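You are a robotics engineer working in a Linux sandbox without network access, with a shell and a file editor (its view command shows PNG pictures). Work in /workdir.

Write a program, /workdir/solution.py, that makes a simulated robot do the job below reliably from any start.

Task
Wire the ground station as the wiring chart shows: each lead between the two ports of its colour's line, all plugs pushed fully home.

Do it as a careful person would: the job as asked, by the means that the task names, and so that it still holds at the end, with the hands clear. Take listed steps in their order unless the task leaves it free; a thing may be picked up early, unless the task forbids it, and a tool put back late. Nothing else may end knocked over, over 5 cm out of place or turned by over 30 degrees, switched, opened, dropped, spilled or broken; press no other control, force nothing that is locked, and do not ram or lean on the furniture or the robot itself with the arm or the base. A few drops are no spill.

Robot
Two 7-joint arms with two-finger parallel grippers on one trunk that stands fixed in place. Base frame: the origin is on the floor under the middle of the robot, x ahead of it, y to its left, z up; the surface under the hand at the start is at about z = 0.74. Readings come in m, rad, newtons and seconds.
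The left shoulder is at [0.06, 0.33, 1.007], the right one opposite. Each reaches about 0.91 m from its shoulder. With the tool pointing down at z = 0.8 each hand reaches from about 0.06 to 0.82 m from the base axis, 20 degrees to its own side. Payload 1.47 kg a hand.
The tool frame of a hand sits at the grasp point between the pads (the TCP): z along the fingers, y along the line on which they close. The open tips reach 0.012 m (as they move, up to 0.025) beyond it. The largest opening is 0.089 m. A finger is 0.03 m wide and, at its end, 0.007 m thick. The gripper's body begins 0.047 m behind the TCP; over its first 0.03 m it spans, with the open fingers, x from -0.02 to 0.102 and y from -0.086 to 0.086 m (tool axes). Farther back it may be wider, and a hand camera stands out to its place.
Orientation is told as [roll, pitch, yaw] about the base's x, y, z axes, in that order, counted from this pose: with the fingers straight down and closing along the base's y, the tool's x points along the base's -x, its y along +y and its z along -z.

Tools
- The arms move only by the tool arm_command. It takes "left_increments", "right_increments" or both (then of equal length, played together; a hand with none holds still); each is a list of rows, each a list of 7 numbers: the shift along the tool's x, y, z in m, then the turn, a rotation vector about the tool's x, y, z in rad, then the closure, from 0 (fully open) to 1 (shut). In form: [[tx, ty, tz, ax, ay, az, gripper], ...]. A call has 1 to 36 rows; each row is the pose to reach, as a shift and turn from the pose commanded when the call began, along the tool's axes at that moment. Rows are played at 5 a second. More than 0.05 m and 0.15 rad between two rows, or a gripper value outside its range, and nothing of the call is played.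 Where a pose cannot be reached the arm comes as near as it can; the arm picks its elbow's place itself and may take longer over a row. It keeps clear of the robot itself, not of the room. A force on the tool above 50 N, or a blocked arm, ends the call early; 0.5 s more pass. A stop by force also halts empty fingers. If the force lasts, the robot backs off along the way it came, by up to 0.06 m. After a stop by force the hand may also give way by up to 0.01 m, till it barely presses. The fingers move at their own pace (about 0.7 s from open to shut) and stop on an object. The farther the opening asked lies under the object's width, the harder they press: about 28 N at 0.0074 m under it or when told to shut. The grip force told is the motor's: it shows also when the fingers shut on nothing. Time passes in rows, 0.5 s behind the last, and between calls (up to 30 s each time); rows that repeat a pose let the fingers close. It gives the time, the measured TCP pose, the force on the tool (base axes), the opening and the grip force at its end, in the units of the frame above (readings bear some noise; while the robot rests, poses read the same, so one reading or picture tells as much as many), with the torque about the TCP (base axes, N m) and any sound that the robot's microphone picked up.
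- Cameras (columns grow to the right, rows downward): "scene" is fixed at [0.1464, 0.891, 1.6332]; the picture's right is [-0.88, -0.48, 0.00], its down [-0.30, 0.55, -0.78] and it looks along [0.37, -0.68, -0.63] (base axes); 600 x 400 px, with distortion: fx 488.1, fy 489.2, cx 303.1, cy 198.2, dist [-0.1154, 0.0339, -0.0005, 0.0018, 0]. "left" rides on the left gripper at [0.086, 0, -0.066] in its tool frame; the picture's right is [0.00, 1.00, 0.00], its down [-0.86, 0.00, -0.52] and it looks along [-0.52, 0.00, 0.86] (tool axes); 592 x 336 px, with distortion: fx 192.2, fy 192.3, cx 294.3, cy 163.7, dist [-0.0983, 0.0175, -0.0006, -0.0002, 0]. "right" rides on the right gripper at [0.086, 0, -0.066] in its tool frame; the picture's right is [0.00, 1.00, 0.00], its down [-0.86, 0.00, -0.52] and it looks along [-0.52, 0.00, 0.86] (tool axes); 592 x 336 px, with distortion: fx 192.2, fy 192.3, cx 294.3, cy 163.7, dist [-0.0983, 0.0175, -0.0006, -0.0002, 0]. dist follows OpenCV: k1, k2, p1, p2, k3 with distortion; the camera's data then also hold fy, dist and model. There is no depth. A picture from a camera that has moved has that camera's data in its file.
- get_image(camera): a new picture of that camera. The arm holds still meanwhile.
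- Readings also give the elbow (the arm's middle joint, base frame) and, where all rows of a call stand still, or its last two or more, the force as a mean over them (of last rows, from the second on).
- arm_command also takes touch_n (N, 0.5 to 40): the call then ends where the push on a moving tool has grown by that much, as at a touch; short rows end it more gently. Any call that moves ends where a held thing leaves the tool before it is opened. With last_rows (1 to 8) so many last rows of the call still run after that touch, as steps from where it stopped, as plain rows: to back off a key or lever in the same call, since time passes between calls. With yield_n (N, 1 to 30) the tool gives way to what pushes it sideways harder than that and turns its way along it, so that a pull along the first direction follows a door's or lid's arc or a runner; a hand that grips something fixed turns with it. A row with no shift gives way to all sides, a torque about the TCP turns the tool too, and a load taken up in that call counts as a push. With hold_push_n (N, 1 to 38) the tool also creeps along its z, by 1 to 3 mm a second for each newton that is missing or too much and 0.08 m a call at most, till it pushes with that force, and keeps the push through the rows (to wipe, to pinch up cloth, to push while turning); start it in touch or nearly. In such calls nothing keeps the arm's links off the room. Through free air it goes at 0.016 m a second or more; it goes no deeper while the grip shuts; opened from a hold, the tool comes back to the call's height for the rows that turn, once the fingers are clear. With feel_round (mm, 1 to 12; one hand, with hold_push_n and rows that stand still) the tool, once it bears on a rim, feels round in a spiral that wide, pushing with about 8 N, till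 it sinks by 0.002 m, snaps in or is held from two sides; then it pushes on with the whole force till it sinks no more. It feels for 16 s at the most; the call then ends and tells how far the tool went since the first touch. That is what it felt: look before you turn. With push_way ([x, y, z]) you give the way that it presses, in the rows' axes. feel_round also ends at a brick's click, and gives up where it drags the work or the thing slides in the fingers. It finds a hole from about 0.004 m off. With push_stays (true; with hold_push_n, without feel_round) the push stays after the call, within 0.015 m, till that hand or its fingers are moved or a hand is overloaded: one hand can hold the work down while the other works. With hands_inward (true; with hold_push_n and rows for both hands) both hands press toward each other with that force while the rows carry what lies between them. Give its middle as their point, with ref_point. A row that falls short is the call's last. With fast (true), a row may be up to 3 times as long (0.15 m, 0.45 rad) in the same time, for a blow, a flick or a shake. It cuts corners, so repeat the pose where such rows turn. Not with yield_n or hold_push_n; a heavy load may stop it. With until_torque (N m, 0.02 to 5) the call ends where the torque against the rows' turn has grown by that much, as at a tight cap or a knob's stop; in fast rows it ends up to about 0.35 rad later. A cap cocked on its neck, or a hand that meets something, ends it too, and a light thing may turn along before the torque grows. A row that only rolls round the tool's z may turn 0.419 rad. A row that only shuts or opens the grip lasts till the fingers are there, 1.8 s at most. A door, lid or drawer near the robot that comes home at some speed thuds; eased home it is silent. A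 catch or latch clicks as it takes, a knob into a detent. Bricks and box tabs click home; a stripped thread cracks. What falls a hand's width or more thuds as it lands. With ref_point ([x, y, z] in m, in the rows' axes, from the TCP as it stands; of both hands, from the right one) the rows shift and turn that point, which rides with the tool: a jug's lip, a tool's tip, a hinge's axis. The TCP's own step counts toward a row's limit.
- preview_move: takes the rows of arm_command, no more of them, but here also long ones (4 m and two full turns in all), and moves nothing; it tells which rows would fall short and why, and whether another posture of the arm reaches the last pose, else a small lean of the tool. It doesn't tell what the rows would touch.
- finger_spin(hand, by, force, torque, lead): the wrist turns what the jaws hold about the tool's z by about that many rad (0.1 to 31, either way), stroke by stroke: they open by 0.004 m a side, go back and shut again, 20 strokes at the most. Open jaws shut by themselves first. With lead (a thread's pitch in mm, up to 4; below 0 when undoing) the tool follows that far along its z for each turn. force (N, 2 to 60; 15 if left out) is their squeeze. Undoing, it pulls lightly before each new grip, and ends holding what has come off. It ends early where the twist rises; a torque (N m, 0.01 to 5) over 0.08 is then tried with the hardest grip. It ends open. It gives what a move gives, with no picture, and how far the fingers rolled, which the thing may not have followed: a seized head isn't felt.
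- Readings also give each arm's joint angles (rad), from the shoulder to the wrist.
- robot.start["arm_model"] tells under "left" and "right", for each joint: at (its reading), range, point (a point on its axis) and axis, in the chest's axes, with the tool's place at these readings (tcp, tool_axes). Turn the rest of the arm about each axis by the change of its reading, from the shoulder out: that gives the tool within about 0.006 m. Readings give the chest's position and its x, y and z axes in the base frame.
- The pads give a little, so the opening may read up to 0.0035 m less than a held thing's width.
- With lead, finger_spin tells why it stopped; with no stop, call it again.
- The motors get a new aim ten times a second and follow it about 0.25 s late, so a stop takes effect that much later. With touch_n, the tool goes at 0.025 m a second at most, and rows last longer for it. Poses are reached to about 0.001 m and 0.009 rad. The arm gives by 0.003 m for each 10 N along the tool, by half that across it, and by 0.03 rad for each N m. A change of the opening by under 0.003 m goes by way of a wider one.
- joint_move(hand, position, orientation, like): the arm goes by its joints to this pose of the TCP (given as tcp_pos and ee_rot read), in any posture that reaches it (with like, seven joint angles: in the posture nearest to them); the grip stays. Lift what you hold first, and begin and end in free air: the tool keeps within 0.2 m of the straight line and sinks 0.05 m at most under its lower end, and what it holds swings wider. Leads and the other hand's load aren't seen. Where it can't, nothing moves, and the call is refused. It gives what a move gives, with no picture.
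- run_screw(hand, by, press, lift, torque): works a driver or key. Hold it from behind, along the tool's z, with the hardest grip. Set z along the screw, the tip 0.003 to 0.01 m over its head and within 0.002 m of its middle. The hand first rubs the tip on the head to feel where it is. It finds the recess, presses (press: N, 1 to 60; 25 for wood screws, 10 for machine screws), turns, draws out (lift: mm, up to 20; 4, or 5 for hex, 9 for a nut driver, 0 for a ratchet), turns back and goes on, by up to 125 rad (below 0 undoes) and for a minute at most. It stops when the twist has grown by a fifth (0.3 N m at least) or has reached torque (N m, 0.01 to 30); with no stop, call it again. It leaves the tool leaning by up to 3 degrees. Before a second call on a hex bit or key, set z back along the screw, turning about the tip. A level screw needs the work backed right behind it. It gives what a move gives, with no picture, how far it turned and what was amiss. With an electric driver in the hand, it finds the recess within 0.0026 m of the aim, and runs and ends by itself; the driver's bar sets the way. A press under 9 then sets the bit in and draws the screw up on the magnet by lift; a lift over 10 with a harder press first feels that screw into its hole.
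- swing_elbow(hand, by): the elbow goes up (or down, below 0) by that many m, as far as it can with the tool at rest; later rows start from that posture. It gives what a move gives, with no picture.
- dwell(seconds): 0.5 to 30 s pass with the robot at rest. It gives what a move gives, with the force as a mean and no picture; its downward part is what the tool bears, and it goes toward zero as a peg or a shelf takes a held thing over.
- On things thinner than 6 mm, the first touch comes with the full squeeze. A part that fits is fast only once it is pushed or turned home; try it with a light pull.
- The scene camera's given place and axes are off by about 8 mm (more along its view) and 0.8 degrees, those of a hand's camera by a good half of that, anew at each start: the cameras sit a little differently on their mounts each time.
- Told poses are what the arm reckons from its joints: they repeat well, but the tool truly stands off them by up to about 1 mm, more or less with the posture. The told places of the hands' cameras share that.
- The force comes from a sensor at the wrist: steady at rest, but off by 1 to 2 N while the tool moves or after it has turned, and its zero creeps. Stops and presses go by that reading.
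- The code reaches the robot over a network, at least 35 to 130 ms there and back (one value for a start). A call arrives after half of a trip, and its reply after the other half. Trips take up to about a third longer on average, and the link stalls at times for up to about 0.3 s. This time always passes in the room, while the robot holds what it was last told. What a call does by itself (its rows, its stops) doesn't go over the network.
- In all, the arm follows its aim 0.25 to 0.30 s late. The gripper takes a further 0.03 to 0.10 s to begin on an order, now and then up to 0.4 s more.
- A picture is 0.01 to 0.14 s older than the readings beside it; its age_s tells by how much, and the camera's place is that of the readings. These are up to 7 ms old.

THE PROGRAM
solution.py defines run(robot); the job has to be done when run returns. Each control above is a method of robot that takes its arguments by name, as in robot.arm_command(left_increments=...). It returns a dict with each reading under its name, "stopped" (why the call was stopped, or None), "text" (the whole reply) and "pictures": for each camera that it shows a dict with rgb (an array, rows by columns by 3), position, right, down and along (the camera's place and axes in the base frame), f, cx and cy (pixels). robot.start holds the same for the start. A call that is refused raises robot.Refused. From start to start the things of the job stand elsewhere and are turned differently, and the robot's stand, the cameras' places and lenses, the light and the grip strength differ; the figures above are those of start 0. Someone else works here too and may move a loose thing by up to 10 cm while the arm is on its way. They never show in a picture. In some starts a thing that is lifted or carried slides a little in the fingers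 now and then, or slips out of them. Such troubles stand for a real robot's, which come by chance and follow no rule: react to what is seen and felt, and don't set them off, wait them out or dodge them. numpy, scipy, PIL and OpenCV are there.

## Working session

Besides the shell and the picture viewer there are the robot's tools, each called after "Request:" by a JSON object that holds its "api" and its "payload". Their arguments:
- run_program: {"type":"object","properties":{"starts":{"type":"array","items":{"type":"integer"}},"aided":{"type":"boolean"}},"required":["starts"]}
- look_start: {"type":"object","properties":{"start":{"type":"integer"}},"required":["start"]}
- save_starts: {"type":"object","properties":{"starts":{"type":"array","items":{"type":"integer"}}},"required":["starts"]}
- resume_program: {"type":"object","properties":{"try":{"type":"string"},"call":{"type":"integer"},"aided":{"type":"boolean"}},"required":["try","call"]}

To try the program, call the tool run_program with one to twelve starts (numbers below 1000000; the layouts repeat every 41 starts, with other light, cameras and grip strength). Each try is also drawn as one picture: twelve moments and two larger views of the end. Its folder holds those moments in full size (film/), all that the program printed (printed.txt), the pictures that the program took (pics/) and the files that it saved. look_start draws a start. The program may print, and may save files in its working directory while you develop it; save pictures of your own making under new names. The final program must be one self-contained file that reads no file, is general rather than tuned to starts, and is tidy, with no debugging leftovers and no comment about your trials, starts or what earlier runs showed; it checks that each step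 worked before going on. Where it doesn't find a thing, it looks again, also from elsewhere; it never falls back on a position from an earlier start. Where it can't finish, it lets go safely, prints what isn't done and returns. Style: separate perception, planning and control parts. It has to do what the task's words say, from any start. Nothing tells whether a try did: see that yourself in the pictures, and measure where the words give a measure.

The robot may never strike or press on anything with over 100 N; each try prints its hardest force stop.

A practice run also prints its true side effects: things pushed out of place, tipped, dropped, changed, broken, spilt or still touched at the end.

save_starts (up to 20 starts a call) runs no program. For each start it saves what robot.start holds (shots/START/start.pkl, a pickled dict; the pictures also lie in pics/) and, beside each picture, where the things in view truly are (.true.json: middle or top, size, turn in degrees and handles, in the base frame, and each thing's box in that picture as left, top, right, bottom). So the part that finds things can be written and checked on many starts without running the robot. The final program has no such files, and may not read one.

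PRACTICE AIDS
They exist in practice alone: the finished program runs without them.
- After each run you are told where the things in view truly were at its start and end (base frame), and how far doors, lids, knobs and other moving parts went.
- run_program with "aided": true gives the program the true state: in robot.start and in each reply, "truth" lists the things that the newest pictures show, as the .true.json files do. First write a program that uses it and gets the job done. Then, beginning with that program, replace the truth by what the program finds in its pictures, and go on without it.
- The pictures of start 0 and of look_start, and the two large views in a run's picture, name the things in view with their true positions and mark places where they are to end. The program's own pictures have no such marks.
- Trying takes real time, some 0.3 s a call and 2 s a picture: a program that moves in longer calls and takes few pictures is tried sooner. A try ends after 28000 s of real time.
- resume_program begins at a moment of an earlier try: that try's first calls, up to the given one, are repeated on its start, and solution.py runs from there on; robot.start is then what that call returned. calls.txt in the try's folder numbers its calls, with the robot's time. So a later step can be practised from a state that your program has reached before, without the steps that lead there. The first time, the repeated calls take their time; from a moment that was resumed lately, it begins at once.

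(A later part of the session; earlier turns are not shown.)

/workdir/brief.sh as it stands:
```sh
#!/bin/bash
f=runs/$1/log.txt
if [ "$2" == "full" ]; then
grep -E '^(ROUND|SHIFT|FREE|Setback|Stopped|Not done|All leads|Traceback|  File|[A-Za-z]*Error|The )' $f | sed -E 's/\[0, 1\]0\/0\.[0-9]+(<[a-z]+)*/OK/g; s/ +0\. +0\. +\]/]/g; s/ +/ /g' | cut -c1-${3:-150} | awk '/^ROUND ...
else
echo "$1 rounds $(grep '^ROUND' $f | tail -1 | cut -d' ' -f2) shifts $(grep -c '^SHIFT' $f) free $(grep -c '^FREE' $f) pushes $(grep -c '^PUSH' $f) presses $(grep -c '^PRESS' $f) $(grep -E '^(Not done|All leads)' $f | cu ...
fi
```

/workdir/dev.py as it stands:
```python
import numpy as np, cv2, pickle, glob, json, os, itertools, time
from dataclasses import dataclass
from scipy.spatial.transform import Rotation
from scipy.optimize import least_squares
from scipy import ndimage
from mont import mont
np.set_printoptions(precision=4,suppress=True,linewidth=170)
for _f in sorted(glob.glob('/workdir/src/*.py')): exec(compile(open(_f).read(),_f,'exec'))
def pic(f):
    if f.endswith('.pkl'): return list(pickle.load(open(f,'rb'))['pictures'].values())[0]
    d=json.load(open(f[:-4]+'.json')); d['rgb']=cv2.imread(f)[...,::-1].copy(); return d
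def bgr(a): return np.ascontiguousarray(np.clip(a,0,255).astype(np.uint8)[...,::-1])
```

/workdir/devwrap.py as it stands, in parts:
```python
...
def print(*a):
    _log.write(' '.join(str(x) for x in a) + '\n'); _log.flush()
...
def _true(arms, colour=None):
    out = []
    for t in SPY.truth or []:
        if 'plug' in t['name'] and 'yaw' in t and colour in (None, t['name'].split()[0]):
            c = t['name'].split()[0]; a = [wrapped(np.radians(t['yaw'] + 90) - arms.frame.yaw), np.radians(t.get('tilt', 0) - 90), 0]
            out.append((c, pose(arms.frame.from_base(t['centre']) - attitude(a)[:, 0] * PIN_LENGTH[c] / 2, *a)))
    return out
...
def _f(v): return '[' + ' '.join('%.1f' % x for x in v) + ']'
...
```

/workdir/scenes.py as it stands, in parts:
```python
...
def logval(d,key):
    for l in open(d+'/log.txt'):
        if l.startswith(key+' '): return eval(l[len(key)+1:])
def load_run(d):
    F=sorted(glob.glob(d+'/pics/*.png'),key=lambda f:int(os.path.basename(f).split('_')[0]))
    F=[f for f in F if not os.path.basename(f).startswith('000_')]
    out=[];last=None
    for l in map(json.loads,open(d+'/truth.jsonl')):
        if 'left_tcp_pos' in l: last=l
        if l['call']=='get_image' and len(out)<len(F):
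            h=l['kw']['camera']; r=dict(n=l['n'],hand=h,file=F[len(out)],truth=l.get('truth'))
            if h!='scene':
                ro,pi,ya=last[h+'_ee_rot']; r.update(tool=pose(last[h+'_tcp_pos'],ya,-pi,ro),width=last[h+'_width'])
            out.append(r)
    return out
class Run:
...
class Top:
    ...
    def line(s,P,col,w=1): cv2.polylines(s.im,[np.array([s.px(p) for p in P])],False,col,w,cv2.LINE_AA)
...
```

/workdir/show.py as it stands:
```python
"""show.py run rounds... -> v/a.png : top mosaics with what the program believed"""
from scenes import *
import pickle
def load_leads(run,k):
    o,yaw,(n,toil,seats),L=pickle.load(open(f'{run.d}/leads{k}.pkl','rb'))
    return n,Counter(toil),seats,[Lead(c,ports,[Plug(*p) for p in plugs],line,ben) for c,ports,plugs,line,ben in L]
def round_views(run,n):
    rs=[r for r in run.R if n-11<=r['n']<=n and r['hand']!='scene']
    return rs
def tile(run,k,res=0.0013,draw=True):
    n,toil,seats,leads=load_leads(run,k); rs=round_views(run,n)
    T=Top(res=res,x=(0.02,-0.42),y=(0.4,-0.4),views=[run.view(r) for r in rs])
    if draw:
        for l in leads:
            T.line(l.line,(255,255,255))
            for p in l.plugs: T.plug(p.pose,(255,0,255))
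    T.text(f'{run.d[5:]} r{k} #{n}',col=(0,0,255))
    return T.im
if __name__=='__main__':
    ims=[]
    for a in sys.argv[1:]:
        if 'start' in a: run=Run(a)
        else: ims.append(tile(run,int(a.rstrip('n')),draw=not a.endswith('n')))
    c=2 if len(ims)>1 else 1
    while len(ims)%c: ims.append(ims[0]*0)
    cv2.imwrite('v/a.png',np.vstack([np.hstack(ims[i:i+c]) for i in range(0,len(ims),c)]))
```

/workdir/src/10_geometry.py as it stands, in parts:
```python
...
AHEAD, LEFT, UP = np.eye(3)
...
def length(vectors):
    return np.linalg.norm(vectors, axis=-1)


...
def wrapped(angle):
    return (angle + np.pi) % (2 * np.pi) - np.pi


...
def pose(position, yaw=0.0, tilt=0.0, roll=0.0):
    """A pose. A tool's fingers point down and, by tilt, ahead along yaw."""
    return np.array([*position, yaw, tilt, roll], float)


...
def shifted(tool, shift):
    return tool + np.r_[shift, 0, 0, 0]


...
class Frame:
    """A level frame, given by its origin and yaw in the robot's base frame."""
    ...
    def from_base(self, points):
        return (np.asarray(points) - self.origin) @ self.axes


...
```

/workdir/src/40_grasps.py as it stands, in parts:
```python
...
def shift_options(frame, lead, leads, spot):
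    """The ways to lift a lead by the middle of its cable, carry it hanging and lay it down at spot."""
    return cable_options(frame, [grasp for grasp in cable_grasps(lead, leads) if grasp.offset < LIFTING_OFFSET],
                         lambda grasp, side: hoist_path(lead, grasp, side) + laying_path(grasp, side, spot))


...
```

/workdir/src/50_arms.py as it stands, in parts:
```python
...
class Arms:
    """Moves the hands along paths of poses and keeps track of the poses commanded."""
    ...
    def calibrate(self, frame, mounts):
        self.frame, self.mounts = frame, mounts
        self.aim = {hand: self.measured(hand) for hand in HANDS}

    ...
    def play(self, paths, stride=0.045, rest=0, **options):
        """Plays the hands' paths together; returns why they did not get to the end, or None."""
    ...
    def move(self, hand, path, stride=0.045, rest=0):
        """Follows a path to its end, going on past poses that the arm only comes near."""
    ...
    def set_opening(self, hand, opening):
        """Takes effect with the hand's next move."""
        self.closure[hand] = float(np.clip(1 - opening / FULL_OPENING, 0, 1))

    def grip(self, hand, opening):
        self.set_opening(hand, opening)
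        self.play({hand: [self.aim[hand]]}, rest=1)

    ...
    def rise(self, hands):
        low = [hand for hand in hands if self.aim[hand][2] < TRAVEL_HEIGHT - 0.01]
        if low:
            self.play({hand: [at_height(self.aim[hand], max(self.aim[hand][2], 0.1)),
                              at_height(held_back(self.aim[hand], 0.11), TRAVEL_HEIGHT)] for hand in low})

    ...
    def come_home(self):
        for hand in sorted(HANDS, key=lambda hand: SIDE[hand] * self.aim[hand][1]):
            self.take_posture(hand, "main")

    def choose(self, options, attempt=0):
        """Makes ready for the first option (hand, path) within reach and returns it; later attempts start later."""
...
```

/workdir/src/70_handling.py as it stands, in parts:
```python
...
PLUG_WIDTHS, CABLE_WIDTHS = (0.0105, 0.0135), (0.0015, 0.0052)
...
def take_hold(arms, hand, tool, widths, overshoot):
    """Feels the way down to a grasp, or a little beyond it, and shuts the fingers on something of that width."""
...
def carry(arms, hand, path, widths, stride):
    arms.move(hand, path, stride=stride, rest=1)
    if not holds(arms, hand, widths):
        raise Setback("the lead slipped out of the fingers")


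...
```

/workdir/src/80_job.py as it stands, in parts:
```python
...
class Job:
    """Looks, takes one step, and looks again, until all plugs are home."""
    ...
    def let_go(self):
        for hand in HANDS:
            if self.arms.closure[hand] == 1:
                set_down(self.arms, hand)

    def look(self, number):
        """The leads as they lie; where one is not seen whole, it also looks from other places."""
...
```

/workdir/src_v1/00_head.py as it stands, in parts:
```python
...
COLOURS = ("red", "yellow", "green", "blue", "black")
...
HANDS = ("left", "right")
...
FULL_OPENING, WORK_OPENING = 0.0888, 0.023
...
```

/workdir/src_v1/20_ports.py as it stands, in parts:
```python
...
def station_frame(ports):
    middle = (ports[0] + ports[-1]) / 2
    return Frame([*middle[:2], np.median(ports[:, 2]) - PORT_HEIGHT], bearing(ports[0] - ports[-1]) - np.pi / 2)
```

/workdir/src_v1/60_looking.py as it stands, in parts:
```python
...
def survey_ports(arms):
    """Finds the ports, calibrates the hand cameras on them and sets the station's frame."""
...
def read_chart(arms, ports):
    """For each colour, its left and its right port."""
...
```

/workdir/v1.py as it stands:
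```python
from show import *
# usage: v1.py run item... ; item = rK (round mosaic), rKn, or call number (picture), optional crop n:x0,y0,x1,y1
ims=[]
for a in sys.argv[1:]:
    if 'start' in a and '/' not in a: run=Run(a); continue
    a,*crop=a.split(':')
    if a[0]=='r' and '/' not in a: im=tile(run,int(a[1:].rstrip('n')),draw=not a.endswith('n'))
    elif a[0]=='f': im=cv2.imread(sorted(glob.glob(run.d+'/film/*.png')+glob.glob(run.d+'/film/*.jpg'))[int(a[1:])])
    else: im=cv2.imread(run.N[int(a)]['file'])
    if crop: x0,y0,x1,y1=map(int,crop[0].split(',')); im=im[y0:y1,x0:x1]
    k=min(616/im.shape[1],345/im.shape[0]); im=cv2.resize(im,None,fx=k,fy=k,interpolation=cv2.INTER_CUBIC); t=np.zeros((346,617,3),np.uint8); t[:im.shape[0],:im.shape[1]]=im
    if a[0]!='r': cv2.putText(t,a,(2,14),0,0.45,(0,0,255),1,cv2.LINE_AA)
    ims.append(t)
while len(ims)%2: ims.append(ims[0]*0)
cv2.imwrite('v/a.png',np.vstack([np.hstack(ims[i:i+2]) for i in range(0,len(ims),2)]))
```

View /workdir/v/a.png

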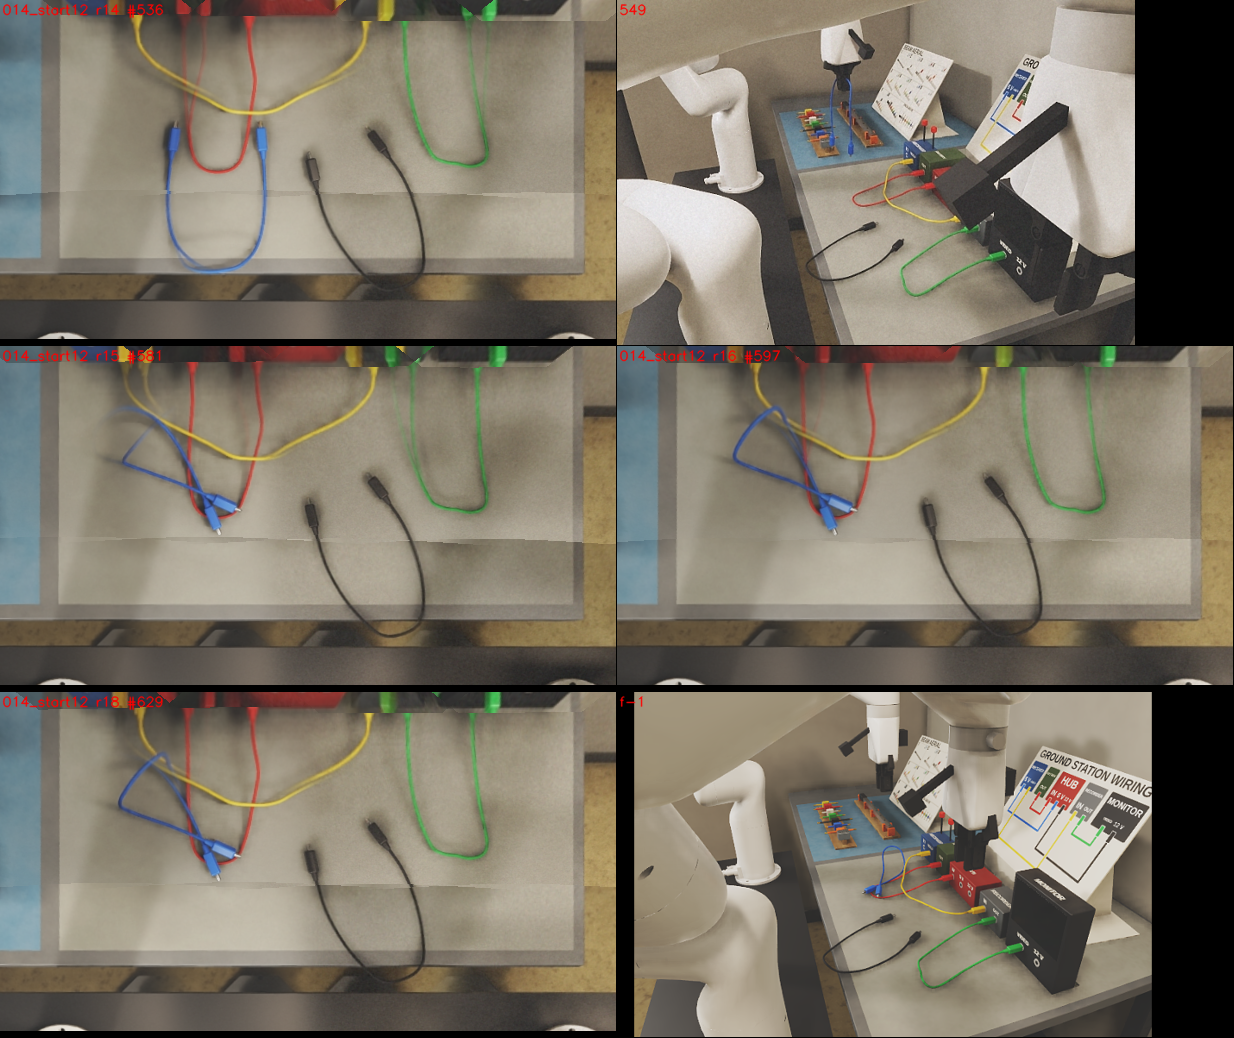

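```bash
cd /workdir; cat > t11.py <<'EOF'
from show import *
import re
tot=0; good=[]
for d in sorted(sum([glob.glob(f'runs/{a}_start*') for a in sys.argv[1:]],[])):
    run=Run(d); k=None; ev=[]
    for l in open(d+'/log.txt'):
        if l.startswith('ROUND'): k=int(l.split()[1])
        if l.startswith('SHIFT'):
            a,b=[np.array(x.split(),float) for x in re.findall(r'\[([^\]]*)\]',l)]; ev.append([k,l.split()[1],l.split()[2],a,b,'',None])
        if l.startswith('Setback') and ev and ev[-1][0]==k: ev[-1][5]=l.strip()
        if 'image scene' in l and ev: ev[-1][6]=int(l.split()[0][1:])
    for k,c,h,a,b,sb,snap in ev:
        if sb or not os.path.exists(f'{d}/leads{k+1}.pkl'): continue
        out=[]
        for kk in (k,k+1):
            n,_,_,L=load_leads(run,kk); out.append([l for l in L if l.colour==c][0])
        yaw=b[3] if '013' in d else wrapped(2*(b[3]-np.pi/2))/2
        F=Frame([b[0],b[1],0],yaw); P=sorted([np.r_[F.from_base(p.pose[:3])[:2],wrapped(p.pose[3]-yaw)] for p in out[1].plugs],key=lambda p:-p[1]); tot+=1
        off=abs(length(out[0].line[:,:2]-a[:2]).argmin()/120-0.5)*0.386
        if len(P)<2 or max(abs(p[2]) for p in P)>0.8: print(d[5:],k,c,h,'snap',snap,'off %.3f'%off,'spot',b[:2],round(yaw,1),'before',np.round([p.pose[3] for p in out[0].plugs],1),'after',*[p.round(2) for p in P])
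        else: good.append(np.ravel(P))
print(tot,len(good),np.mean(good,0),np.std(good,0))
EOF
python3 t11.py 013 014
```

```text
013_start0 8 blue right snap 333 off 0.000 spot [-0.315  0.14 ] 0.0 before [0.5 0.6] after [ 0.19  0.05 -0.13] [0.19 0.   2.43]
013_start2 1 blue right snap 100 off 0.109 spot [-0.34  0.2 ] -0.4 before [-0.5 -0.4] after [0.18 0.04 0.2 ]
013_start2 2 blue left snap 144 off 0.000 spot [-0.315  0.12 ] 0.0 before [-0.2] after [0.08 0.08 0.69] [0.15 0.07 1.78]
013_start3 16 black right snap 615 off 0.013 spot [-0.34 -0.1 ] 0.4 before [1.5 2.8] after [ 0.12 -0.06 -0.34] [ 0.19 -0.09 -2.73]
013_start3 20 black right snap 759 off 0.129 spot [-0.34 -0.1 ] 0.4 before [-2.9  2.8] after [ 0.16 -0.05 -1.64]
013_start3 21 black right snap 804 off 0.000 spot [-0.34 -0.1 ] 0.4 before [-1.2] after [0.1  0.04 2.67] [ 0.08 -0.07 -1.62]
013_start3 22 black right snap 836 off 0.006 spot [-0.34 -0.1 ] 0.4 before [-1.2  3.1] after [0.17 0.03 1.06] [ 0.12 -0.04  2.24]
014_start12 14 blue left snap 549 off 0.000 spot [-0.34  0.18] 0.4 before [ 0.1 -0.1] after
014_start16 12 black left snap 485 off 0.000 spot [-0.34 -0.12] 0.4 before [0.2 0.1] after [ 0.09  0.03 -0.17]
014_start8 12 blue left snap 484 off 0.000 spot [-0.34  0.18] 0.4 before [ 0.2 -0.1] after [ 0.2   0.01 -0.34] [ 0.21 -0.02 -0.82]
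014_start8 14 blue left snap 564 off 0.029 spot [-0.34  0.18] 0.4 before [0.4 0.4] after [ 0.07 -0.02 -2.9 ] [ 0.1  -0.04 -0.27]
130 119 [ 0.1648  0.0468 -0.1391  0.1663 -0.0421  0.1794] [0.0196 0.0155 0.1858 0.0217 0.0144 0.1838]
```

```bash
cd /workdir; ./brief.sh 014_start16 full 130 11 28 | sed 's/redOK yellowOK//'; python3 v1.py 014_start16 r12n 485 r13n r20n r23n r35n
```

```text
ROUND 11 432  green[0]1/0.39 blue[]2/0.39 black[]2/0.38
ROUND 12 472  greenOK blue[]2/0.39 black[]2/0.39
SHIFT black left [-0.3185 0.2457 0.0239 1.626] [-0.34 -0.12 0.0295 1.9708]
ROUND 13 505  greenOK blue[]2/0.39 black[]1/0.16
ROUND 13 517  greenOK blue[]2/0.39 black[]1/0.13
SHIFT blue left [-0.3333 0.1225 0.0255 1.5382] [-0.34 0.26 0.0295 1.5708]
ROUND 14 550  greenOK blue[]2/0.39 black[]1/0.08
ROUND 14 562  greenOK blue[]2/0.39 black[]1/0.08
ROUND 15 601  greenOK blue[0]1/0.39 black[]1/0.15
ROUND 15 613  greenOK blue[0]1/0.39 black[]1/0.13
ROUND 16 653  greenOK blueOK black[]1/0.08
ROUND 16 665  greenOK blueOK black[]1/0.07
Setback: the black plug is no longer where it was seen.
ROUND 17 715  greenOK blueOK black[]1/0.08
ROUND 17 727  greenOK blueOK black[]1/0.09
Setback: no step is within reach.
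ROUND 18 743  greenOK blueOK black[]1/0.15
ROUND 18 755  greenOK blueOK black[]1/0.13
ROUND 19 794  greenOK blueOK black[0]0/0.33
ROUND 19 806  greenOK blueOK black[0]0/0.33
Setback: the black plug is no longer where it was seen.
ROUND 20 832  greenOK blueOK black[0]0/0.33
ROUND 20 844  greenOK blueOK black[0]0/0.32
Setback: the black plug is no longer where it was seen.
ROUND 21 873  greenOK blueOK black[0]1/0.68
Setback: no step is within reach.
ROUND 22 888  greenOK blueOK black[0]0/0.33
ROUND 22 900  greenOK blueOK black[0]0/0.32
Setback: the black plug is no longer where it was seen.
ROUND 23 929  greenOK blueOK black[0]0/0.32
ROUND 23 941  greenOK blueOK black[0]0/0.32
FREE black right [-0.3227 -0.0523 0.0255 -2.9791] [-0.1607 -0.1792 0.0295 0.0797]
ROUND 24 983  greenOK blueOK black[0]1/0.33<gre
FREE black right [-0.1698 -0.1785 0.0255 -1.6458] [-0.18 -0.1792 0.0295 1.3351]
Setback: a finger came down on something.
ROUND 25 1006  greenOK blueOK black[0]1/0.32<gre
Setback: no step is within reach.
ROUND 26 1021  greenOK blueOK black[0]1/0.32
Setback: no step is within reach.
ROUND 27 1036  greenOK blueOK black[0]1/0.32<gre
Setback: no step is within reach.
ROUND 28 1051  greenOK blueOK black[0]1/0.32<gre
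FREE black right [-0.1712 -0.1733 0.0255 -1.5479] [-0.18 -0.1792 0.0295 1.3426]
Setback: a finger came down on something.
```

View /workdir/v/a.png

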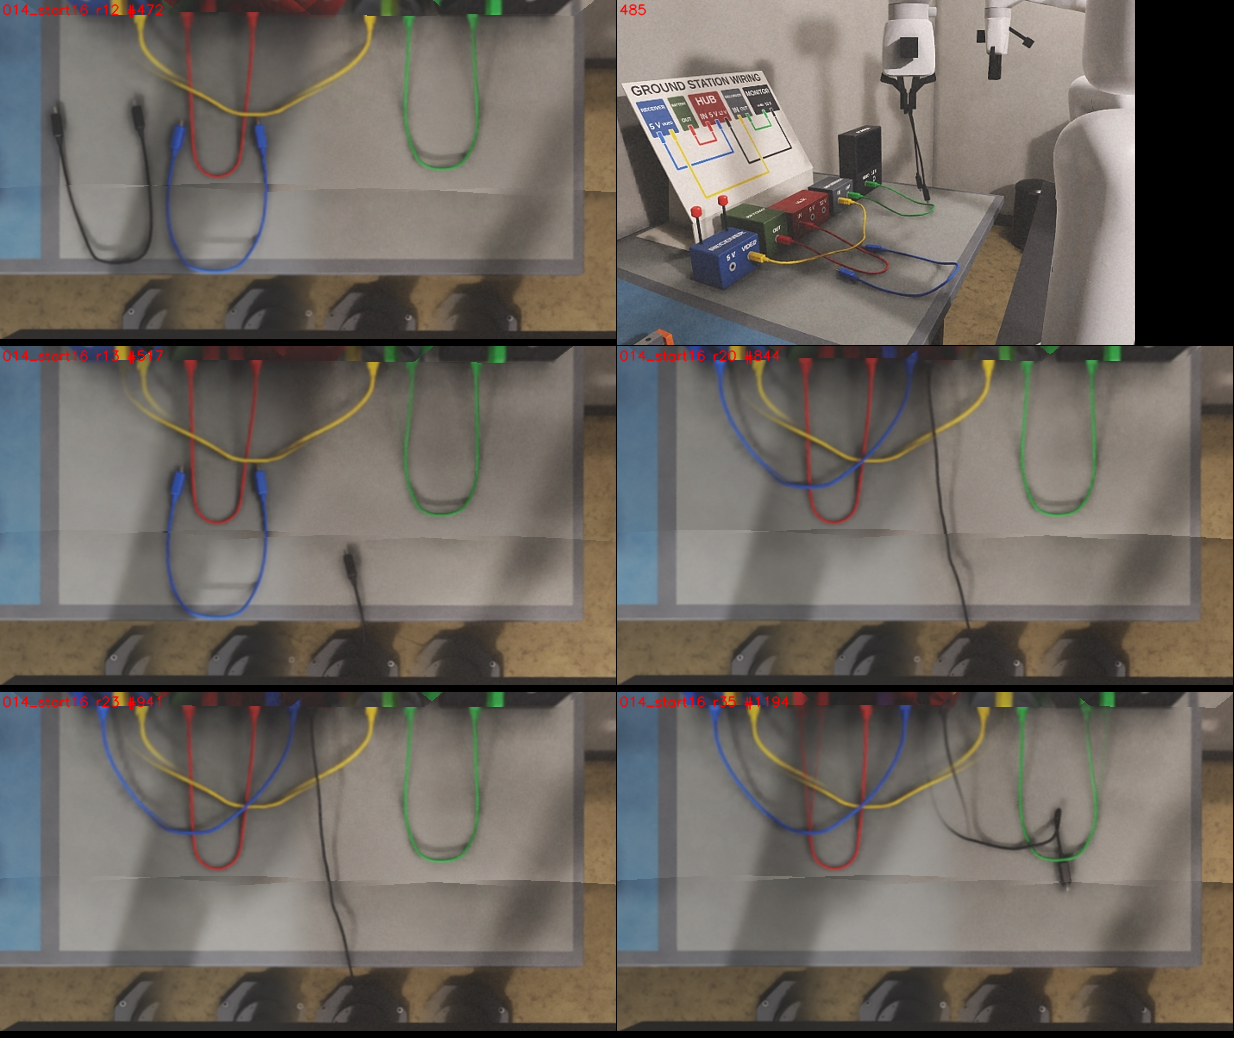

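```bash
cd /workdir; cat build.sh; cat > exp6.py <<'EOF'

def HANG(arms, hand, colour, tag):
    v = arms.look(hand); t = v.tool
    T = sorted([q for _, q in _true(arms, colour)], key=lambda q: -q[1])
    raw = sorted([(arms.frame.from_base(x['centre']) - t[:3], x.get('tilt', 0)) for x in SPY.truth if x['name'] == colour + ' plug'], key=lambda r: -r[0][1])
    print('HANG', tag, 'z%.3f' % t[2], *[_f(p * 1000) + str(a) for p, a in raw])
def _run(robot):
    job = Job(Arms(robot)); arms = job.arms; arms.come_home()
    job.wiring = read_chart(arms, survey_ports(arms))
    for number, (colour, y) in enumerate((('black', -0.2), ('black', 0.12))):
        leads = job.look(number); lead = [l for l in leads if l.colour == colour][0]
        hand, path = arms.choose(shift_options(arms.frame, lead, leads, pose([-0.315, y, 0])))
        arms.move(hand, path[:1], rest=2)
        take_hold(arms, hand, path[1], CABLE_WIDTHS, 0.006)
        carry(arms, hand, path[2:5], CABLE_WIDTHS, 0.02)
        HANG(arms, hand, colour, 'up')
        carry(arms, hand, path[5:8], CABLE_WIDTHS, 0.02)
        for k in range(3):
            for _ in range(6):
                HANG(arms, hand, colour, f'wait{k}'); _time.sleep(0.05)
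            robot.dwell(seconds=4)
        for q in np.r_[np.linspace(path[7], path[8], 5)[1:], np.linspace(path[8], path[9], 4)[1:], path[10:]]:
            arms.move(hand, [q], 0.02); HANG(arms, hand, colour, 'down')
        let_go(arms, hand)
EOF
cat devwrap.py exp6.py > /tmp/e.py; ./build.sh /tmp/e.py
```

```text
#!/bin/bash
# usage: build.sh [extra files]
cd /workdir
python3 - "$@" <<'PY'
import sys,glob,re
parts=[open(f).read().rstrip('\n') for f in sorted(glob.glob('src/*.py'))]
s='\n\n\n'.join(parts)+'\n'
if len(sys.argv)==1: s=re.sub(r'(?m)^.*#DEV\n','',s)
for f in sys.argv[1:]: s+=open(f).read()
open('solution.py','w').write(s); compile(s,'solution.py','exec')
PY
```

Request:
{"api": "run_program", "payload": {"starts": [0], "aided": true}}

```text
start 0: the program ran to its end; ended at 174 s after 162 calls; force stops 0; side effects: none; picture: runs/015_start0/film.png
truly, at the start (base frame, m): red lead middle [0.386, -0.045, 0.744]; red plug middle [0.499, 0.007, 0.746], turned -76.0 degrees; red plug middle [0.509, -0.043, 0.746], turned -81.0 degrees; blue lead middle [0.464, -0.324, 0.742]; blue plug middle [0.551, -0.236, 0.746], turned -57.0 degrees; blue plug middle [0.579, -0.279, 0.746], turned -57.0 degrees; black lead middle [0.394, 0.113, 0.743]; black plug middle [0.506, 0.167, 0.746], turned -76.0 degrees; black plug middle [0.519, 0.116, 0.746], turned -76.0 degrees; yellow lead middle [0.467, -0.045, 0.743]; yellow plug middle [0.587, 0.001, 0.746], turned -81.0 degrees; yellow plug middle [0.592, -0.05, 0.746], turned -79.0 degrees; green lead middle [0.468, 0.249, 0.743]; green plug middle [0.592, 0.276, 0.746], turned -90.0 degrees; green plug middle [0.592, 0.224, 0.746], turned -90.0 degrees; signal booster middle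 [0.43, 0.454, 0.769], turned -90.0 degrees
truly, at the end (base frame, m): red lead middle [0.386, -0.045, 0.744]; red plug middle [0.499, 0.007, 0.746], turned -76.0 degrees; red plug middle [0.509, -0.043, 0.746], turned -81.0 degrees; blue lead middle [0.464, -0.324, 0.742]; blue plug middle [0.551, -0.236, 0.746], turned -57.0 degrees; blue plug middle [0.579, -0.279, 0.746], turned -57.0 degrees; black lead middle [0.357, 0.131, 0.753]; black plug middle [0.473, 0.169, 0.746], turned -101.0 degrees; black plug middle [0.47, 0.093, 0.746], turned -78.0 degrees; yellow lead middle [0.467, -0.045, 0.743]; yellow plug middle [0.587, 0.001, 0.746], turned -81.0 degrees; yellow plug middle [0.592, -0.05, 0.746], turned -79.0 degrees; green lead middle [0.468, 0.249, 0.743]; green plug middle [0.592, 0.276, 0.746], turned -90.0 degrees; green plug middle [0.592, 0.224, 0.746], turned -90.0 degrees; orange element middle [0.43, 0.504, 0.764], turned -90.0 degrees
```

```bash
cd /workdir; grep -E '^(HANG|Trace|  File|.*Error)' runs/015_start0/log.txt | sed 's/HANG //; s/\.[0-9]\([] ]\)/\1/g'
```

```text
up z0.273 [-21 28 -223]6 [-4 -42 -215]7
wait0 z0.275 [8 6 -222]8 [5 -64 -212]10
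wait0 z0.275 [7 10 -223]7 [5 -60 -213]8
wait0 z0.275 [6 13 -223]6 [4 -57 -213]7
wait0 z0.275 [5 16 -223]5 [3 -54 -214]6
wait0 z0.275 [4 18 -223]4 [3 -52 -214]6
wait0 z0.275 [4 20 -223]3 [2 -50 -214]5
wait1 z0.275 [-0 33 -223]2 [-0 -39 -215]2
wait1 z0.275 [-0 33 -223]2 [-0 -39 -215]2
wait1 z0.275 [-0 33 -223]2 [-0 -39 -215]2
wait1 z0.275 [-0 33 -223]2 [-0 -39 -215]2
wait1 z0.275 [-0 33 -223]2 [-0 -39 -215]2
wait1 z0.275 [-0 33 -223]2 [-0 -39 -215]2
wait2 z0.275 [-0 33 -223]2 [-0 -39 -215]2
wait2 z0.275 [-0 33 -223]2 [-0 -39 -215]2
wait2 z0.275 [-0 33 -223]2 [-0 -39 -215]2
wait2 z0.275 [-0 33 -223]2 [-0 -39 -215]2
wait2 z0.275 [-0 33 -223]2 [-0 -39 -215]2
wait2 z0.275 [-0 33 -223]2 [-0 -39 -215]2
down z0.265 [-0 33 -224]2 [0 -39 -216]2
down z0.255 [-0 33 -224]2 [0 -40 -216]2
down z0.245 [-0 32 -224]2 [-0 -40 -216]3
down z0.235 [0 38 -217]15 [0 -40 -216]2
down z0.221 [11 42 -205]31 [11 -47 -203]21
down z0.209 [14 39 -194]44 [15 -45 -193]38
down z0.195 [23 39 -184]57 [24 -44 -183]52
down z0.116 [91 39 -110]91 [89 -44 -110]90
down z0.043 [148 35 -35]90 [147 -40 -35]90
down z0.031 [155 36 -24]90 [157 -41 -24]90
up z0.275 [10 38 -192]4 [11 -39 -192]6
wait0 z0.273 [1 2 -190]12 [-9 -21 -192]5
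wait0 z0.273 [5 33 -193]3 [-4 -2 -190]12
wait0 z0.273 [5 69 -188]12 [-2 -12 -191]9
wait0 z0.273 [5 63 -189]10 [-1 -16 -192]7
wait0 z0.273 [4 57 -190]8 [-1 -20 -192]6
wait0 z0.273 [4 54 -191]7 [-0 -23 -192]5
wait1 z0.273 [3 37 -192]2 [1 -36 -192]2
wait1 z0.273 [3 37 -192]2 [1 -36 -192]2
wait1 z0.273 [3 37 -192]2 [1 -36 -192]2
wait1 z0.273 [3 37 -192]2 [1 -36 -192]2
wait1 z0.273 [3 37 -192]2 [1 -36 -192]2
wait1 z0.273 [3 37 -192]2 [1 -36 -192]2
wait2 z0.273 [3 36 -192]2 [1 -36 -192]2
wait2 z0.273 [3 36 -192]2 [1 -36 -192]2
wait2 z0.273 [3 36 -192]2 [1 -36 -192]2
wait2 z0.273 [3 36 -192]2 [1 -36 -192]2
wait2 z0.273 [3 36 -192]2 [1 -36 -192]2
wait2 z0.273 [3 36 -192]2 [1 -36 -192]2
down z0.264 [3 36 -193]2 [1 -37 -193]2
down z0.254 [3 37 -192]2 [1 -36 -192]2
down z0.244 [3 36 -193]2 [1 -37 -193]2
down z0.234 [3 37 -192]2 [1 -36 -192]2
down z0.221 [11 36 -192]5 [9 -37 -192]5
down z0.207 [21 37 -188]12 [19 -37 -188]13
down z0.194 [28 38 -176]28 [26 -38 -177]30
down z0.114 [85 38 -108]90 [83 -38 -108]90
down z0.041 [138 38 -35]90 [137 -38 -35]90
down z0.029 [152 37 -22]90 [149 -33 -21]90
```

```bash
cd /workdir; cat > mkres.py <<'EOF'
"""mkres.py run expfile: builds a solution for resume_program with the run's calibration"""
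import sys,os
from scenes import logval
d='runs/'+sys.argv[1]
head=f'''
def _resume(robot, closed=()):
    job = Job(Arms(robot)); arms = job.arms
    P = np.array({logval(d,'ports')}); arms.calibrate(station_frame(P), {{k: np.array(v) for k, v in {logval(d,'mounts')}.items()}})
    print('mounts', {logval(d,'mounts')}); print('ports', P.tolist())
    ports = arms.frame.from_base(P); w = np.array(['blue', 'yellow', 'red', 'red', 'blue', 'black', 'yellow', 'green', 'green', 'black'])
    job.wiring = {{c: ports[w == c] for c in COLOURS}}
    for h in HANDS: arms.set_opening(h, 0 if h in closed else WORK_OPENING)
    return job, arms
def HANG(arms, hand, colour, tag, scene=False):
    v = arms.look(hand); t = v.tool
    if scene: SPY.get_image(camera='scene')
    raw = sorted([(arms.frame.from_base(x['centre']) - t[:3], x.get('tilt', 0)) for x in SPY.truth if x['name'] == colour + ' plug'], key=lambda r: -r[0][1])
    print('HANG', SPY.n, tag, 'z%.3f' % t[2], *[_f(p * 1000) + str(a) for p, a in raw], [x['centre'][2] for x in SPY.truth if x['name'] == colour + ' lead'])
'''
open('/tmp/e.py','w').write(open('devwrap.py').read()+head+open(sys.argv[2]).read()); os.system('./build.sh /tmp/e.py')
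EOF
cat > exp7.py <<'EOF'
def _run(robot):
    job, arms = _resume(robot, ['left']); hand, colour = 'left', 'blue'
    HANG(arms, hand, colour, 'held', True)
    arms.grip(hand, WORK_OPENING)
    HANG(arms, hand, colour, 'open', True)
    arms.play({hand: [shifted(arms.aim[hand], 0.05 * UP)]}, stride=0.02)
    HANG(arms, hand, colour, 'up', True)
    arms.rise([hand])
    HANG(arms, hand, colour, 'risen', True)
    arms.come_home()
    HANG(arms, hand, colour, 'home', True)
EOF
python3 mkres.py 014_start12 exp7.py; sed -n '550,556p' runs/014_start12/calls.txt | cut -c1-140
```

```text
550 775.8 s arm_command
551 777.8 s arm_command
552 779.8 s arm_command
553 781.1 s arm_command
554 782.4 s arm_command
555 784.1 s arm_command
556 788.0 s joint_move
```

Request:
{"api": "resume_program", "payload": {"try": "014_start12", "call": 552, "aided": true}}

```text
start 12: the program ran to its end; ended at 791 s after 15 calls; force stops 0; side effects: station blue lead is still touched; picture: runs/016_start12/film.png
truly, at the start (base frame, m): red lead middle [0.329, 0.003, 0.744]; red plug middle [0.45, 0.039, 0.746], turned -82.0 degrees; red plug middle [0.45, -0.01, 0.746], turned -88.0 degrees; blue lead middle [0.334, -0.209, 0.743]; blue plug middle [0.457, -0.189, 0.746], turned -93.0 degrees; blue plug middle [0.454, -0.241, 0.746], turned -93.0 degrees; black lead middle [0.333, 0.072, 0.743]; black plug middle [0.436, 0.157, 0.746], turned -61.0 degrees; black plug middle [0.442, 0.106, 0.746], turned -56.0 degrees; yellow lead middle [0.342, -0.072, 0.744]; yellow plug middle [0.466, -0.093, 0.746], turned -111.0 degrees; yellow plug middle [0.449, -0.142, 0.746], turned -112.0 degrees; green lead middle [0.294, 0.303, 0.743]; green plug middle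 [0.417, 0.272, 0.746], turned -116.0 degrees; green plug middle [0.394, 0.226, 0.746], turned -116.0 degrees; signal booster middle [0.33, 0.454, 0.769], turned -90.0 degrees
truly, at the end (base frame, m): red lead middle [0.407, 0.125, 0.757]; red plug middle [0.525, 0.086, 0.774], turned 90.0 degrees; red plug middle [0.525, 0.16, 0.774], turned 90.0 degrees; blue lead middle [0.39, 0.237, 0.936]; blue plug middle [0.404, 0.216, 0.805], turned 158.0 degrees; blue plug middle [0.356, 0.247, 0.829], turned 138.0 degrees; black lead middle [0.249, -0.084, 0.745]; black plug middle [0.339, 0.007, 0.746], turned -77.0 degrees; black plug middle [0.374, -0.077, 0.746], turned -53.0 degrees; yellow lead middle [0.439, 0.083, 0.765]; yellow plug middle [0.527, 0.236, 0.774], turned -90.0 degrees; yellow plug middle [0.527, -0.07, 0.774], turned -90.0 degrees; green lead middle [0.408, -0.172, 0.756]; green plug middle [0.527, -0.114, 0.774], turned -90.0 degrees; green plug middle [0.527, -0.21, 0.774], turned -90.0 degrees; signal booster middle [0.33, 0.454, 0.769], turned -90.0 degrees
```

```bash
cd /workdir; ls runs | tail -2; grep -E '^(HANG|Trace|  File|.*Error)' runs/016*/log.txt | sed 's/HANG //; s/\.[0-9]\([] ]\)/\1/g'
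```

```text
015_start0
016_start12
2 held z0.030 [88 57 -22]90 [123 -20 -23]90 [0.754]
5 open z0.030 [88 60 -23]90 [123 -20 -23]90 [0.761]
8 up z0.080 [89 60 -73]88 [123 -19 -72]85 [0.783]
11 risen z0.250 [61 15 -190]24 [19 -55 -164]15 [0.925]
15 home z0.260 [-45 27 -171]4 [4 -4 -195]3 [0.936]
```

```bash
cd /workdir; python3 v1.py 016_start12 1:150,100,450,270 4:150,100,450,270 7:150,100,450,270 14:150,100,450,270 2:150,150,420,310 15:180,0,450,200
```

```text
Traceback (most recent call last):
  File "/workdir/v1.py", line 5, in <module>
    if 'start' in a and '/' not in a: run=Run(a); continue
                                          ~~~^^^
  File "/workdir/scenes.py", line 20, in __init__
    d=s.d=d if '/' in d else 'runs/'+d; s.R=load_run(d); s.N={r['n']:r for r in s.R}
                                            ~~~~~~~~^^^
  File "/workdir/scenes.py", line 15, in load_run
    ro,pi,ya=last[h+'_ee_rot']; r.update(tool=pose(last[h+'_tcp_pos'],ya,-pi,ro),width=last[h+'_width'])
             ~~~~^^^^^^^^^^^^^
TypeError: 'NoneType' object is not subscriptable
```

View /workdir/v/a.png

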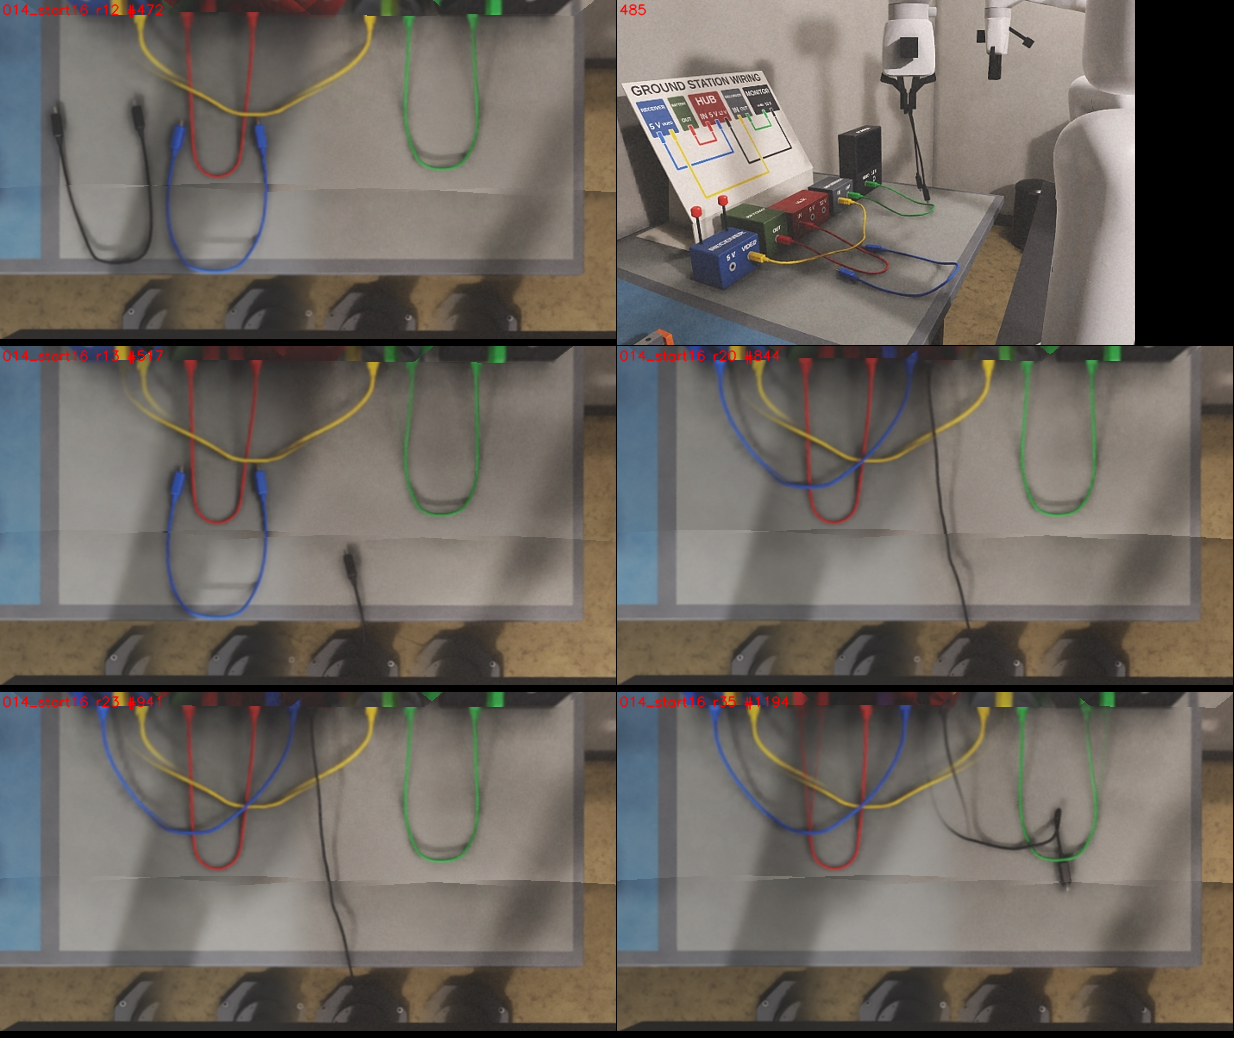

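```bash
cd /workdir; sed -i "s/            if h!='scene':/            if h!='scene' and last:/" scenes.py; python3 v1.py 016_start12 2:100,120,340,270 5:100,120,340,270 1:160,140,430,300 14:160,140,430,300 && echo ok
```

```text
ok
```

View /workdir/v/a.png

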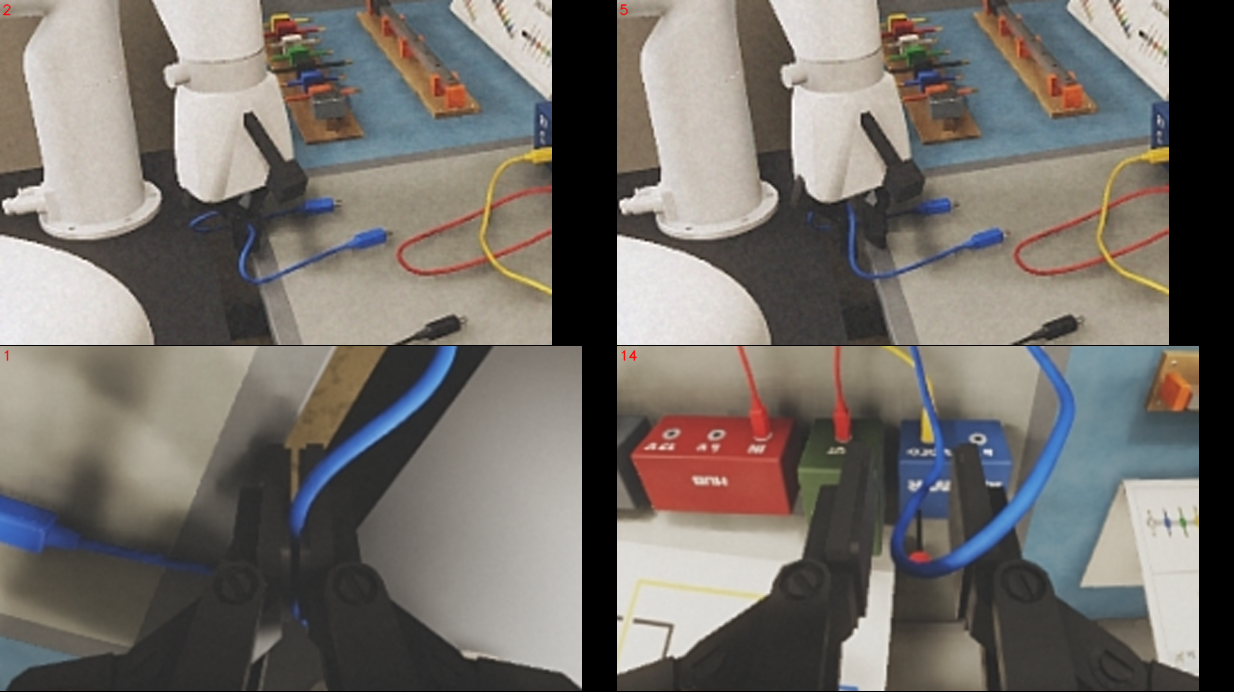

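```bash
cd /workdir; for s in 7 8 43; do echo == $s; ./brief.sh 014_start$s full 125 | grep -B2 -E '^(Setback)|^FREE' | sed 's/[a-z]*OK //g' | uniq | head -24; done; ./brief.sh 014_start1 full 125 | grep -B2 -E '^(Setback)'
```

```text
== 7
ROUND 7 295 green[]2/0.38 blue[]2/0.39<bla black[]2/0.37
SHIFT black right [-0.338 -0.1435 0.0255 -1.5634] [-0.34 -0.1 0.0295 -1.1708]
Setback: the fingers shut to 0.0 mm.
ROUND 8 321 green[]2/0.38 blue[]2/0.39<bla black[]2/0.37
SHIFT black right [-0.3391 -0.1349 0.0255 -1.9576] [-0.34 -0.1 0.0295 -1.1708]
Setback: a finger came down on something.
--
SHIFT green left [-0.2714 0.3447 0.0246 1.7398] [-0.315 -0.04 0.0295 1.5708]
ROUND 10 377 green[]2/0.39 blue[]2/0.39<bla black[]2/0.43<blu
FREE blue right [-0.1795 -0.1307 0.0255 -0.6571] [-0.2145 -0.1913 0.0295 -0.6571]
--
ROUND 11 421 green[]2/0.39 blue[]2/0.39 black[]1/0.15
SHIFT blue right [-0.2668 -0.1773 0.0255 -2.0411] [-0.34 0.18 0.0295 -1.1708]
Setback: a finger came down on something.
--
ROUND 14 533 green[]1/0.23<bla black[]2/0.45<gre
ROUND 14 545 green[]1/0.21<bla black[]2/0.47<blu
FREE black left [-0.2106 0.0531 0.0245 1.6585] [-0.2236 0.1014 0.0295 1.6585]
ROUND 15 574 green[]1/0.25<bla black[]2/0.44<yel<blu<red
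ROUND 15 586 green[]1/0.29<bla black[]2/0.47<blu
FREE black left [-0.1783 0.1685 0.0255 0.0853] [-0.2086 0.186 0.0295 0.0853]
== 8
SHIFT green left [-0.2474 0.2255 0.0248 1.8099] [-0.315 -0.24 0.0295 1.5708]
ROUND 2 104 red[]2/0.38<yel yellow[]2/0.38 green[]2/0.39 blue[]2/0.39 black[]2/0.39<blu
FREE yellow right [-0.1978 -0.0963 0.0255 -0.3385] [-0.2225 -0.0715 0.0295 -0.3385]
--
SHIFT blue left [-0.3406 0.165 0.0255 1.7862] [-0.34 0.18 0.0295 -1.1708]
ROUND 15 584 blue[]2/0.41 black[]2/0.40
Setback: no step is within reach.
ROUND 16 600 blue[]2/0.37 black[]2/0.40
FREE blue right [-0.2838 0.179 0.0255 -2.6878] [-0.1838 0.179 0.0295 -2.6878]
Setback: the fingers shut to 12.0 mm.
ROUND 17 627 blue[]2/0.40 black[]2/0.40
Setback: no step is within reach.
ROUND 18 643 blue[]2/0.42 black[]2/0.40
Setback: no step is within reach.
ROUND 19 659 blue[]2/0.41 black[]2/0.40
Setback: no step is within reach.
ROUND 20 675 blue[]2/0.41 black[]2/0.40
Setback: no step is within reach.
ROUND 21 691 blue[]2/0.36 black[]2/0.39
FREE blue left [-0.2818 0.1775 0.0255 0.3886] [-0.1818 0.1775 0.0295 0.3886]
== 43
ROUND 0 73 red[]2/0.39 yellow[]2/0.39<blu green[]2/0.38 blue[]2/0.38<yel black[]2/0.38
FREE yellow right [-0.228 -0.1811 0.0255 0.1811] [-0.2634 -0.2164 0.0295 0.1811]
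--
SHIFT black left [-0.2803 0.1654 0.0255 1.3459] [-0.34 -0.04 0.0295 1.5708]
ROUND 2 135 red[]2/0.39<bla yellow[]2/0.39<blu green[]2/0.38 blue[]2/0.39<yel black[]2/0.39
FREE blue right [-0.2795 -0.1851 0.0248 -0.6468] [-0.3133 -0.176 0.0295 -0.6468]
ROUND 3 164 red[]2/0.39<bla yellow[]2/0.39<blu green[]2/0.39 blue[]2/0.39<yel black[]2/0.40
FREE blue right [-0.309 -0.1806 0.0238 -0.6494] [-0.2383 -0.1099 0.0295 -0.6494]
--
ROUND 12 535 yellow[]2/0.38 green[]2/0.39 black[]2/0.39
SHIFT yellow right [-0.2891 -0.2444 0.0205 -1.7217] [-0.285 0.12 0.0295 -1.5708]
Setback: a finger came down on something.
--
ROUND 14 591 yellow[]2/0.37 green[]2/0.39 black[]2/0.39
SHIFT green right [-0.3507 0.0325 0.0255 -2.0385] [-0.315 -0.22 0.0295 -1.5708]
Setback: a finger came down on something.
--
ROUND 16 648 yellow[]2/0.37 green[]2/0.39 black[]2/0.41
SHIFT yellow left [-0.2955 0.0854 0.0255 1.8938] [-0.315 -0.08 0.0295 1.5708]
Setback: a finger came down on something.
ROUND 1 71 red[]2/0.38<bla yellow[]2/0.40 green[]2/0.39 blue[]2/0.39 black[]2/0.38
SHIFT green left [-0.3986 0.1268 0.0194 1.3199] [-0.285 -0.12 0.0295 1.5708]
Setback: the fingers shut to 1.3 mm.
```

```bash
cd /workdir; for s in 7 43; do grep -B1 'Setback: a finger' runs/014_start$s/log.txt | grep arm | cut -c1-280; done; grep -B5 'shut to 0.0' runs/014_start7/log.txt | cut -c1-120; python3 v1.py 014_start7 r7n r10n r11n r14n 014_start8 r13n r15n
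```

```text
  #329 arm t=428.4 real=771 r [0.1969,-0.1241,0.768] [0.0,0.003,-1.956] F[0.0,0.0,0.3] w0.0228 e1.30 {'touch_n': 3}  stopped in row 8 (right hand): the force on the tool changed by as much as was asked; the commanded pose now l 
  #433 arm t=564.3 real=987 r [0.2691,-0.1658,0.7693] [0.0,-0.007,-2.033] F[-0.2,-0.3,1.6] w0.0236 e1.30 {'touch_n': 3}  stopped in row 8 (right hand): the force on the tool changed by as much as was asked; the commanded pose now l 
  #543 arm t=678.1 real=1160 r [0.2463,-0.2327,0.7653] [0.0,-0.002,-1.716] F[0.2,0.3,0.5] w0.0229 e1.29 {'touch_n': 3}  stopped in row 7 (right hand): the force on the tool changed by as much as was asked; the commanded pose now l 
  #599 arm t=763.0 real=1274 r [0.1835,0.0435,0.7682] [0.0,-0.002,-2.035] F[0.1,-0.3,-0.1] w0.0231 e1.29 {'touch_n': 3}   right hand out of reach, approached as far as the arm can: row 8 (row 8: the arm would meet the robot's body; short by 0.003 m and 0.0 rad)
  #656 arm t=844.1 real=1383 l [0.2402,0.097,0.7686] [-0.004,-0.004,1.895] F[0.0,0.3,1.5] w0.0229 e1.30 {'touch_n': 3}  stopped in row 9 (left hand): the force on the tool changed by as much as was asked; the commanded pose now li 
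  #302 arm t=391.3 real=715 r [0.1966,-0.1339,0.7835] [-0.005,0.0,-1.555] F[-0.5,-0.1,0.1] w0.0228 e1.30    
  #303 arm t=393.8 real=720 r [0.1969,-0.1338,0.7658] [-0.003,0.002,-1.555] F[-0.1,-0.8,2.5] w0.0228 e1.30 {'touch_n': 3
  #304 arm t=394.6 real=722 r [0.1968,-0.1339,0.7666] [-0.003,0.002,-1.555] F[0.2,0.2,0.1] w0.0228 e1.30    
  #305 arm t=396.1 real=725 r [0.1968,-0.1338,0.7667] [-0.003,0.002,-1.555] F[0.0,0.1,0.2] w0.0 e1.30    
  #306 arm t=397.3 real=728 r [0.1968,-0.1338,0.7668] [-0.003,0.002,-1.555] F[0.2,-0.1,0.2] w0.0228 e1.30    
Setback: the fingers shut to 0.0 mm.
```

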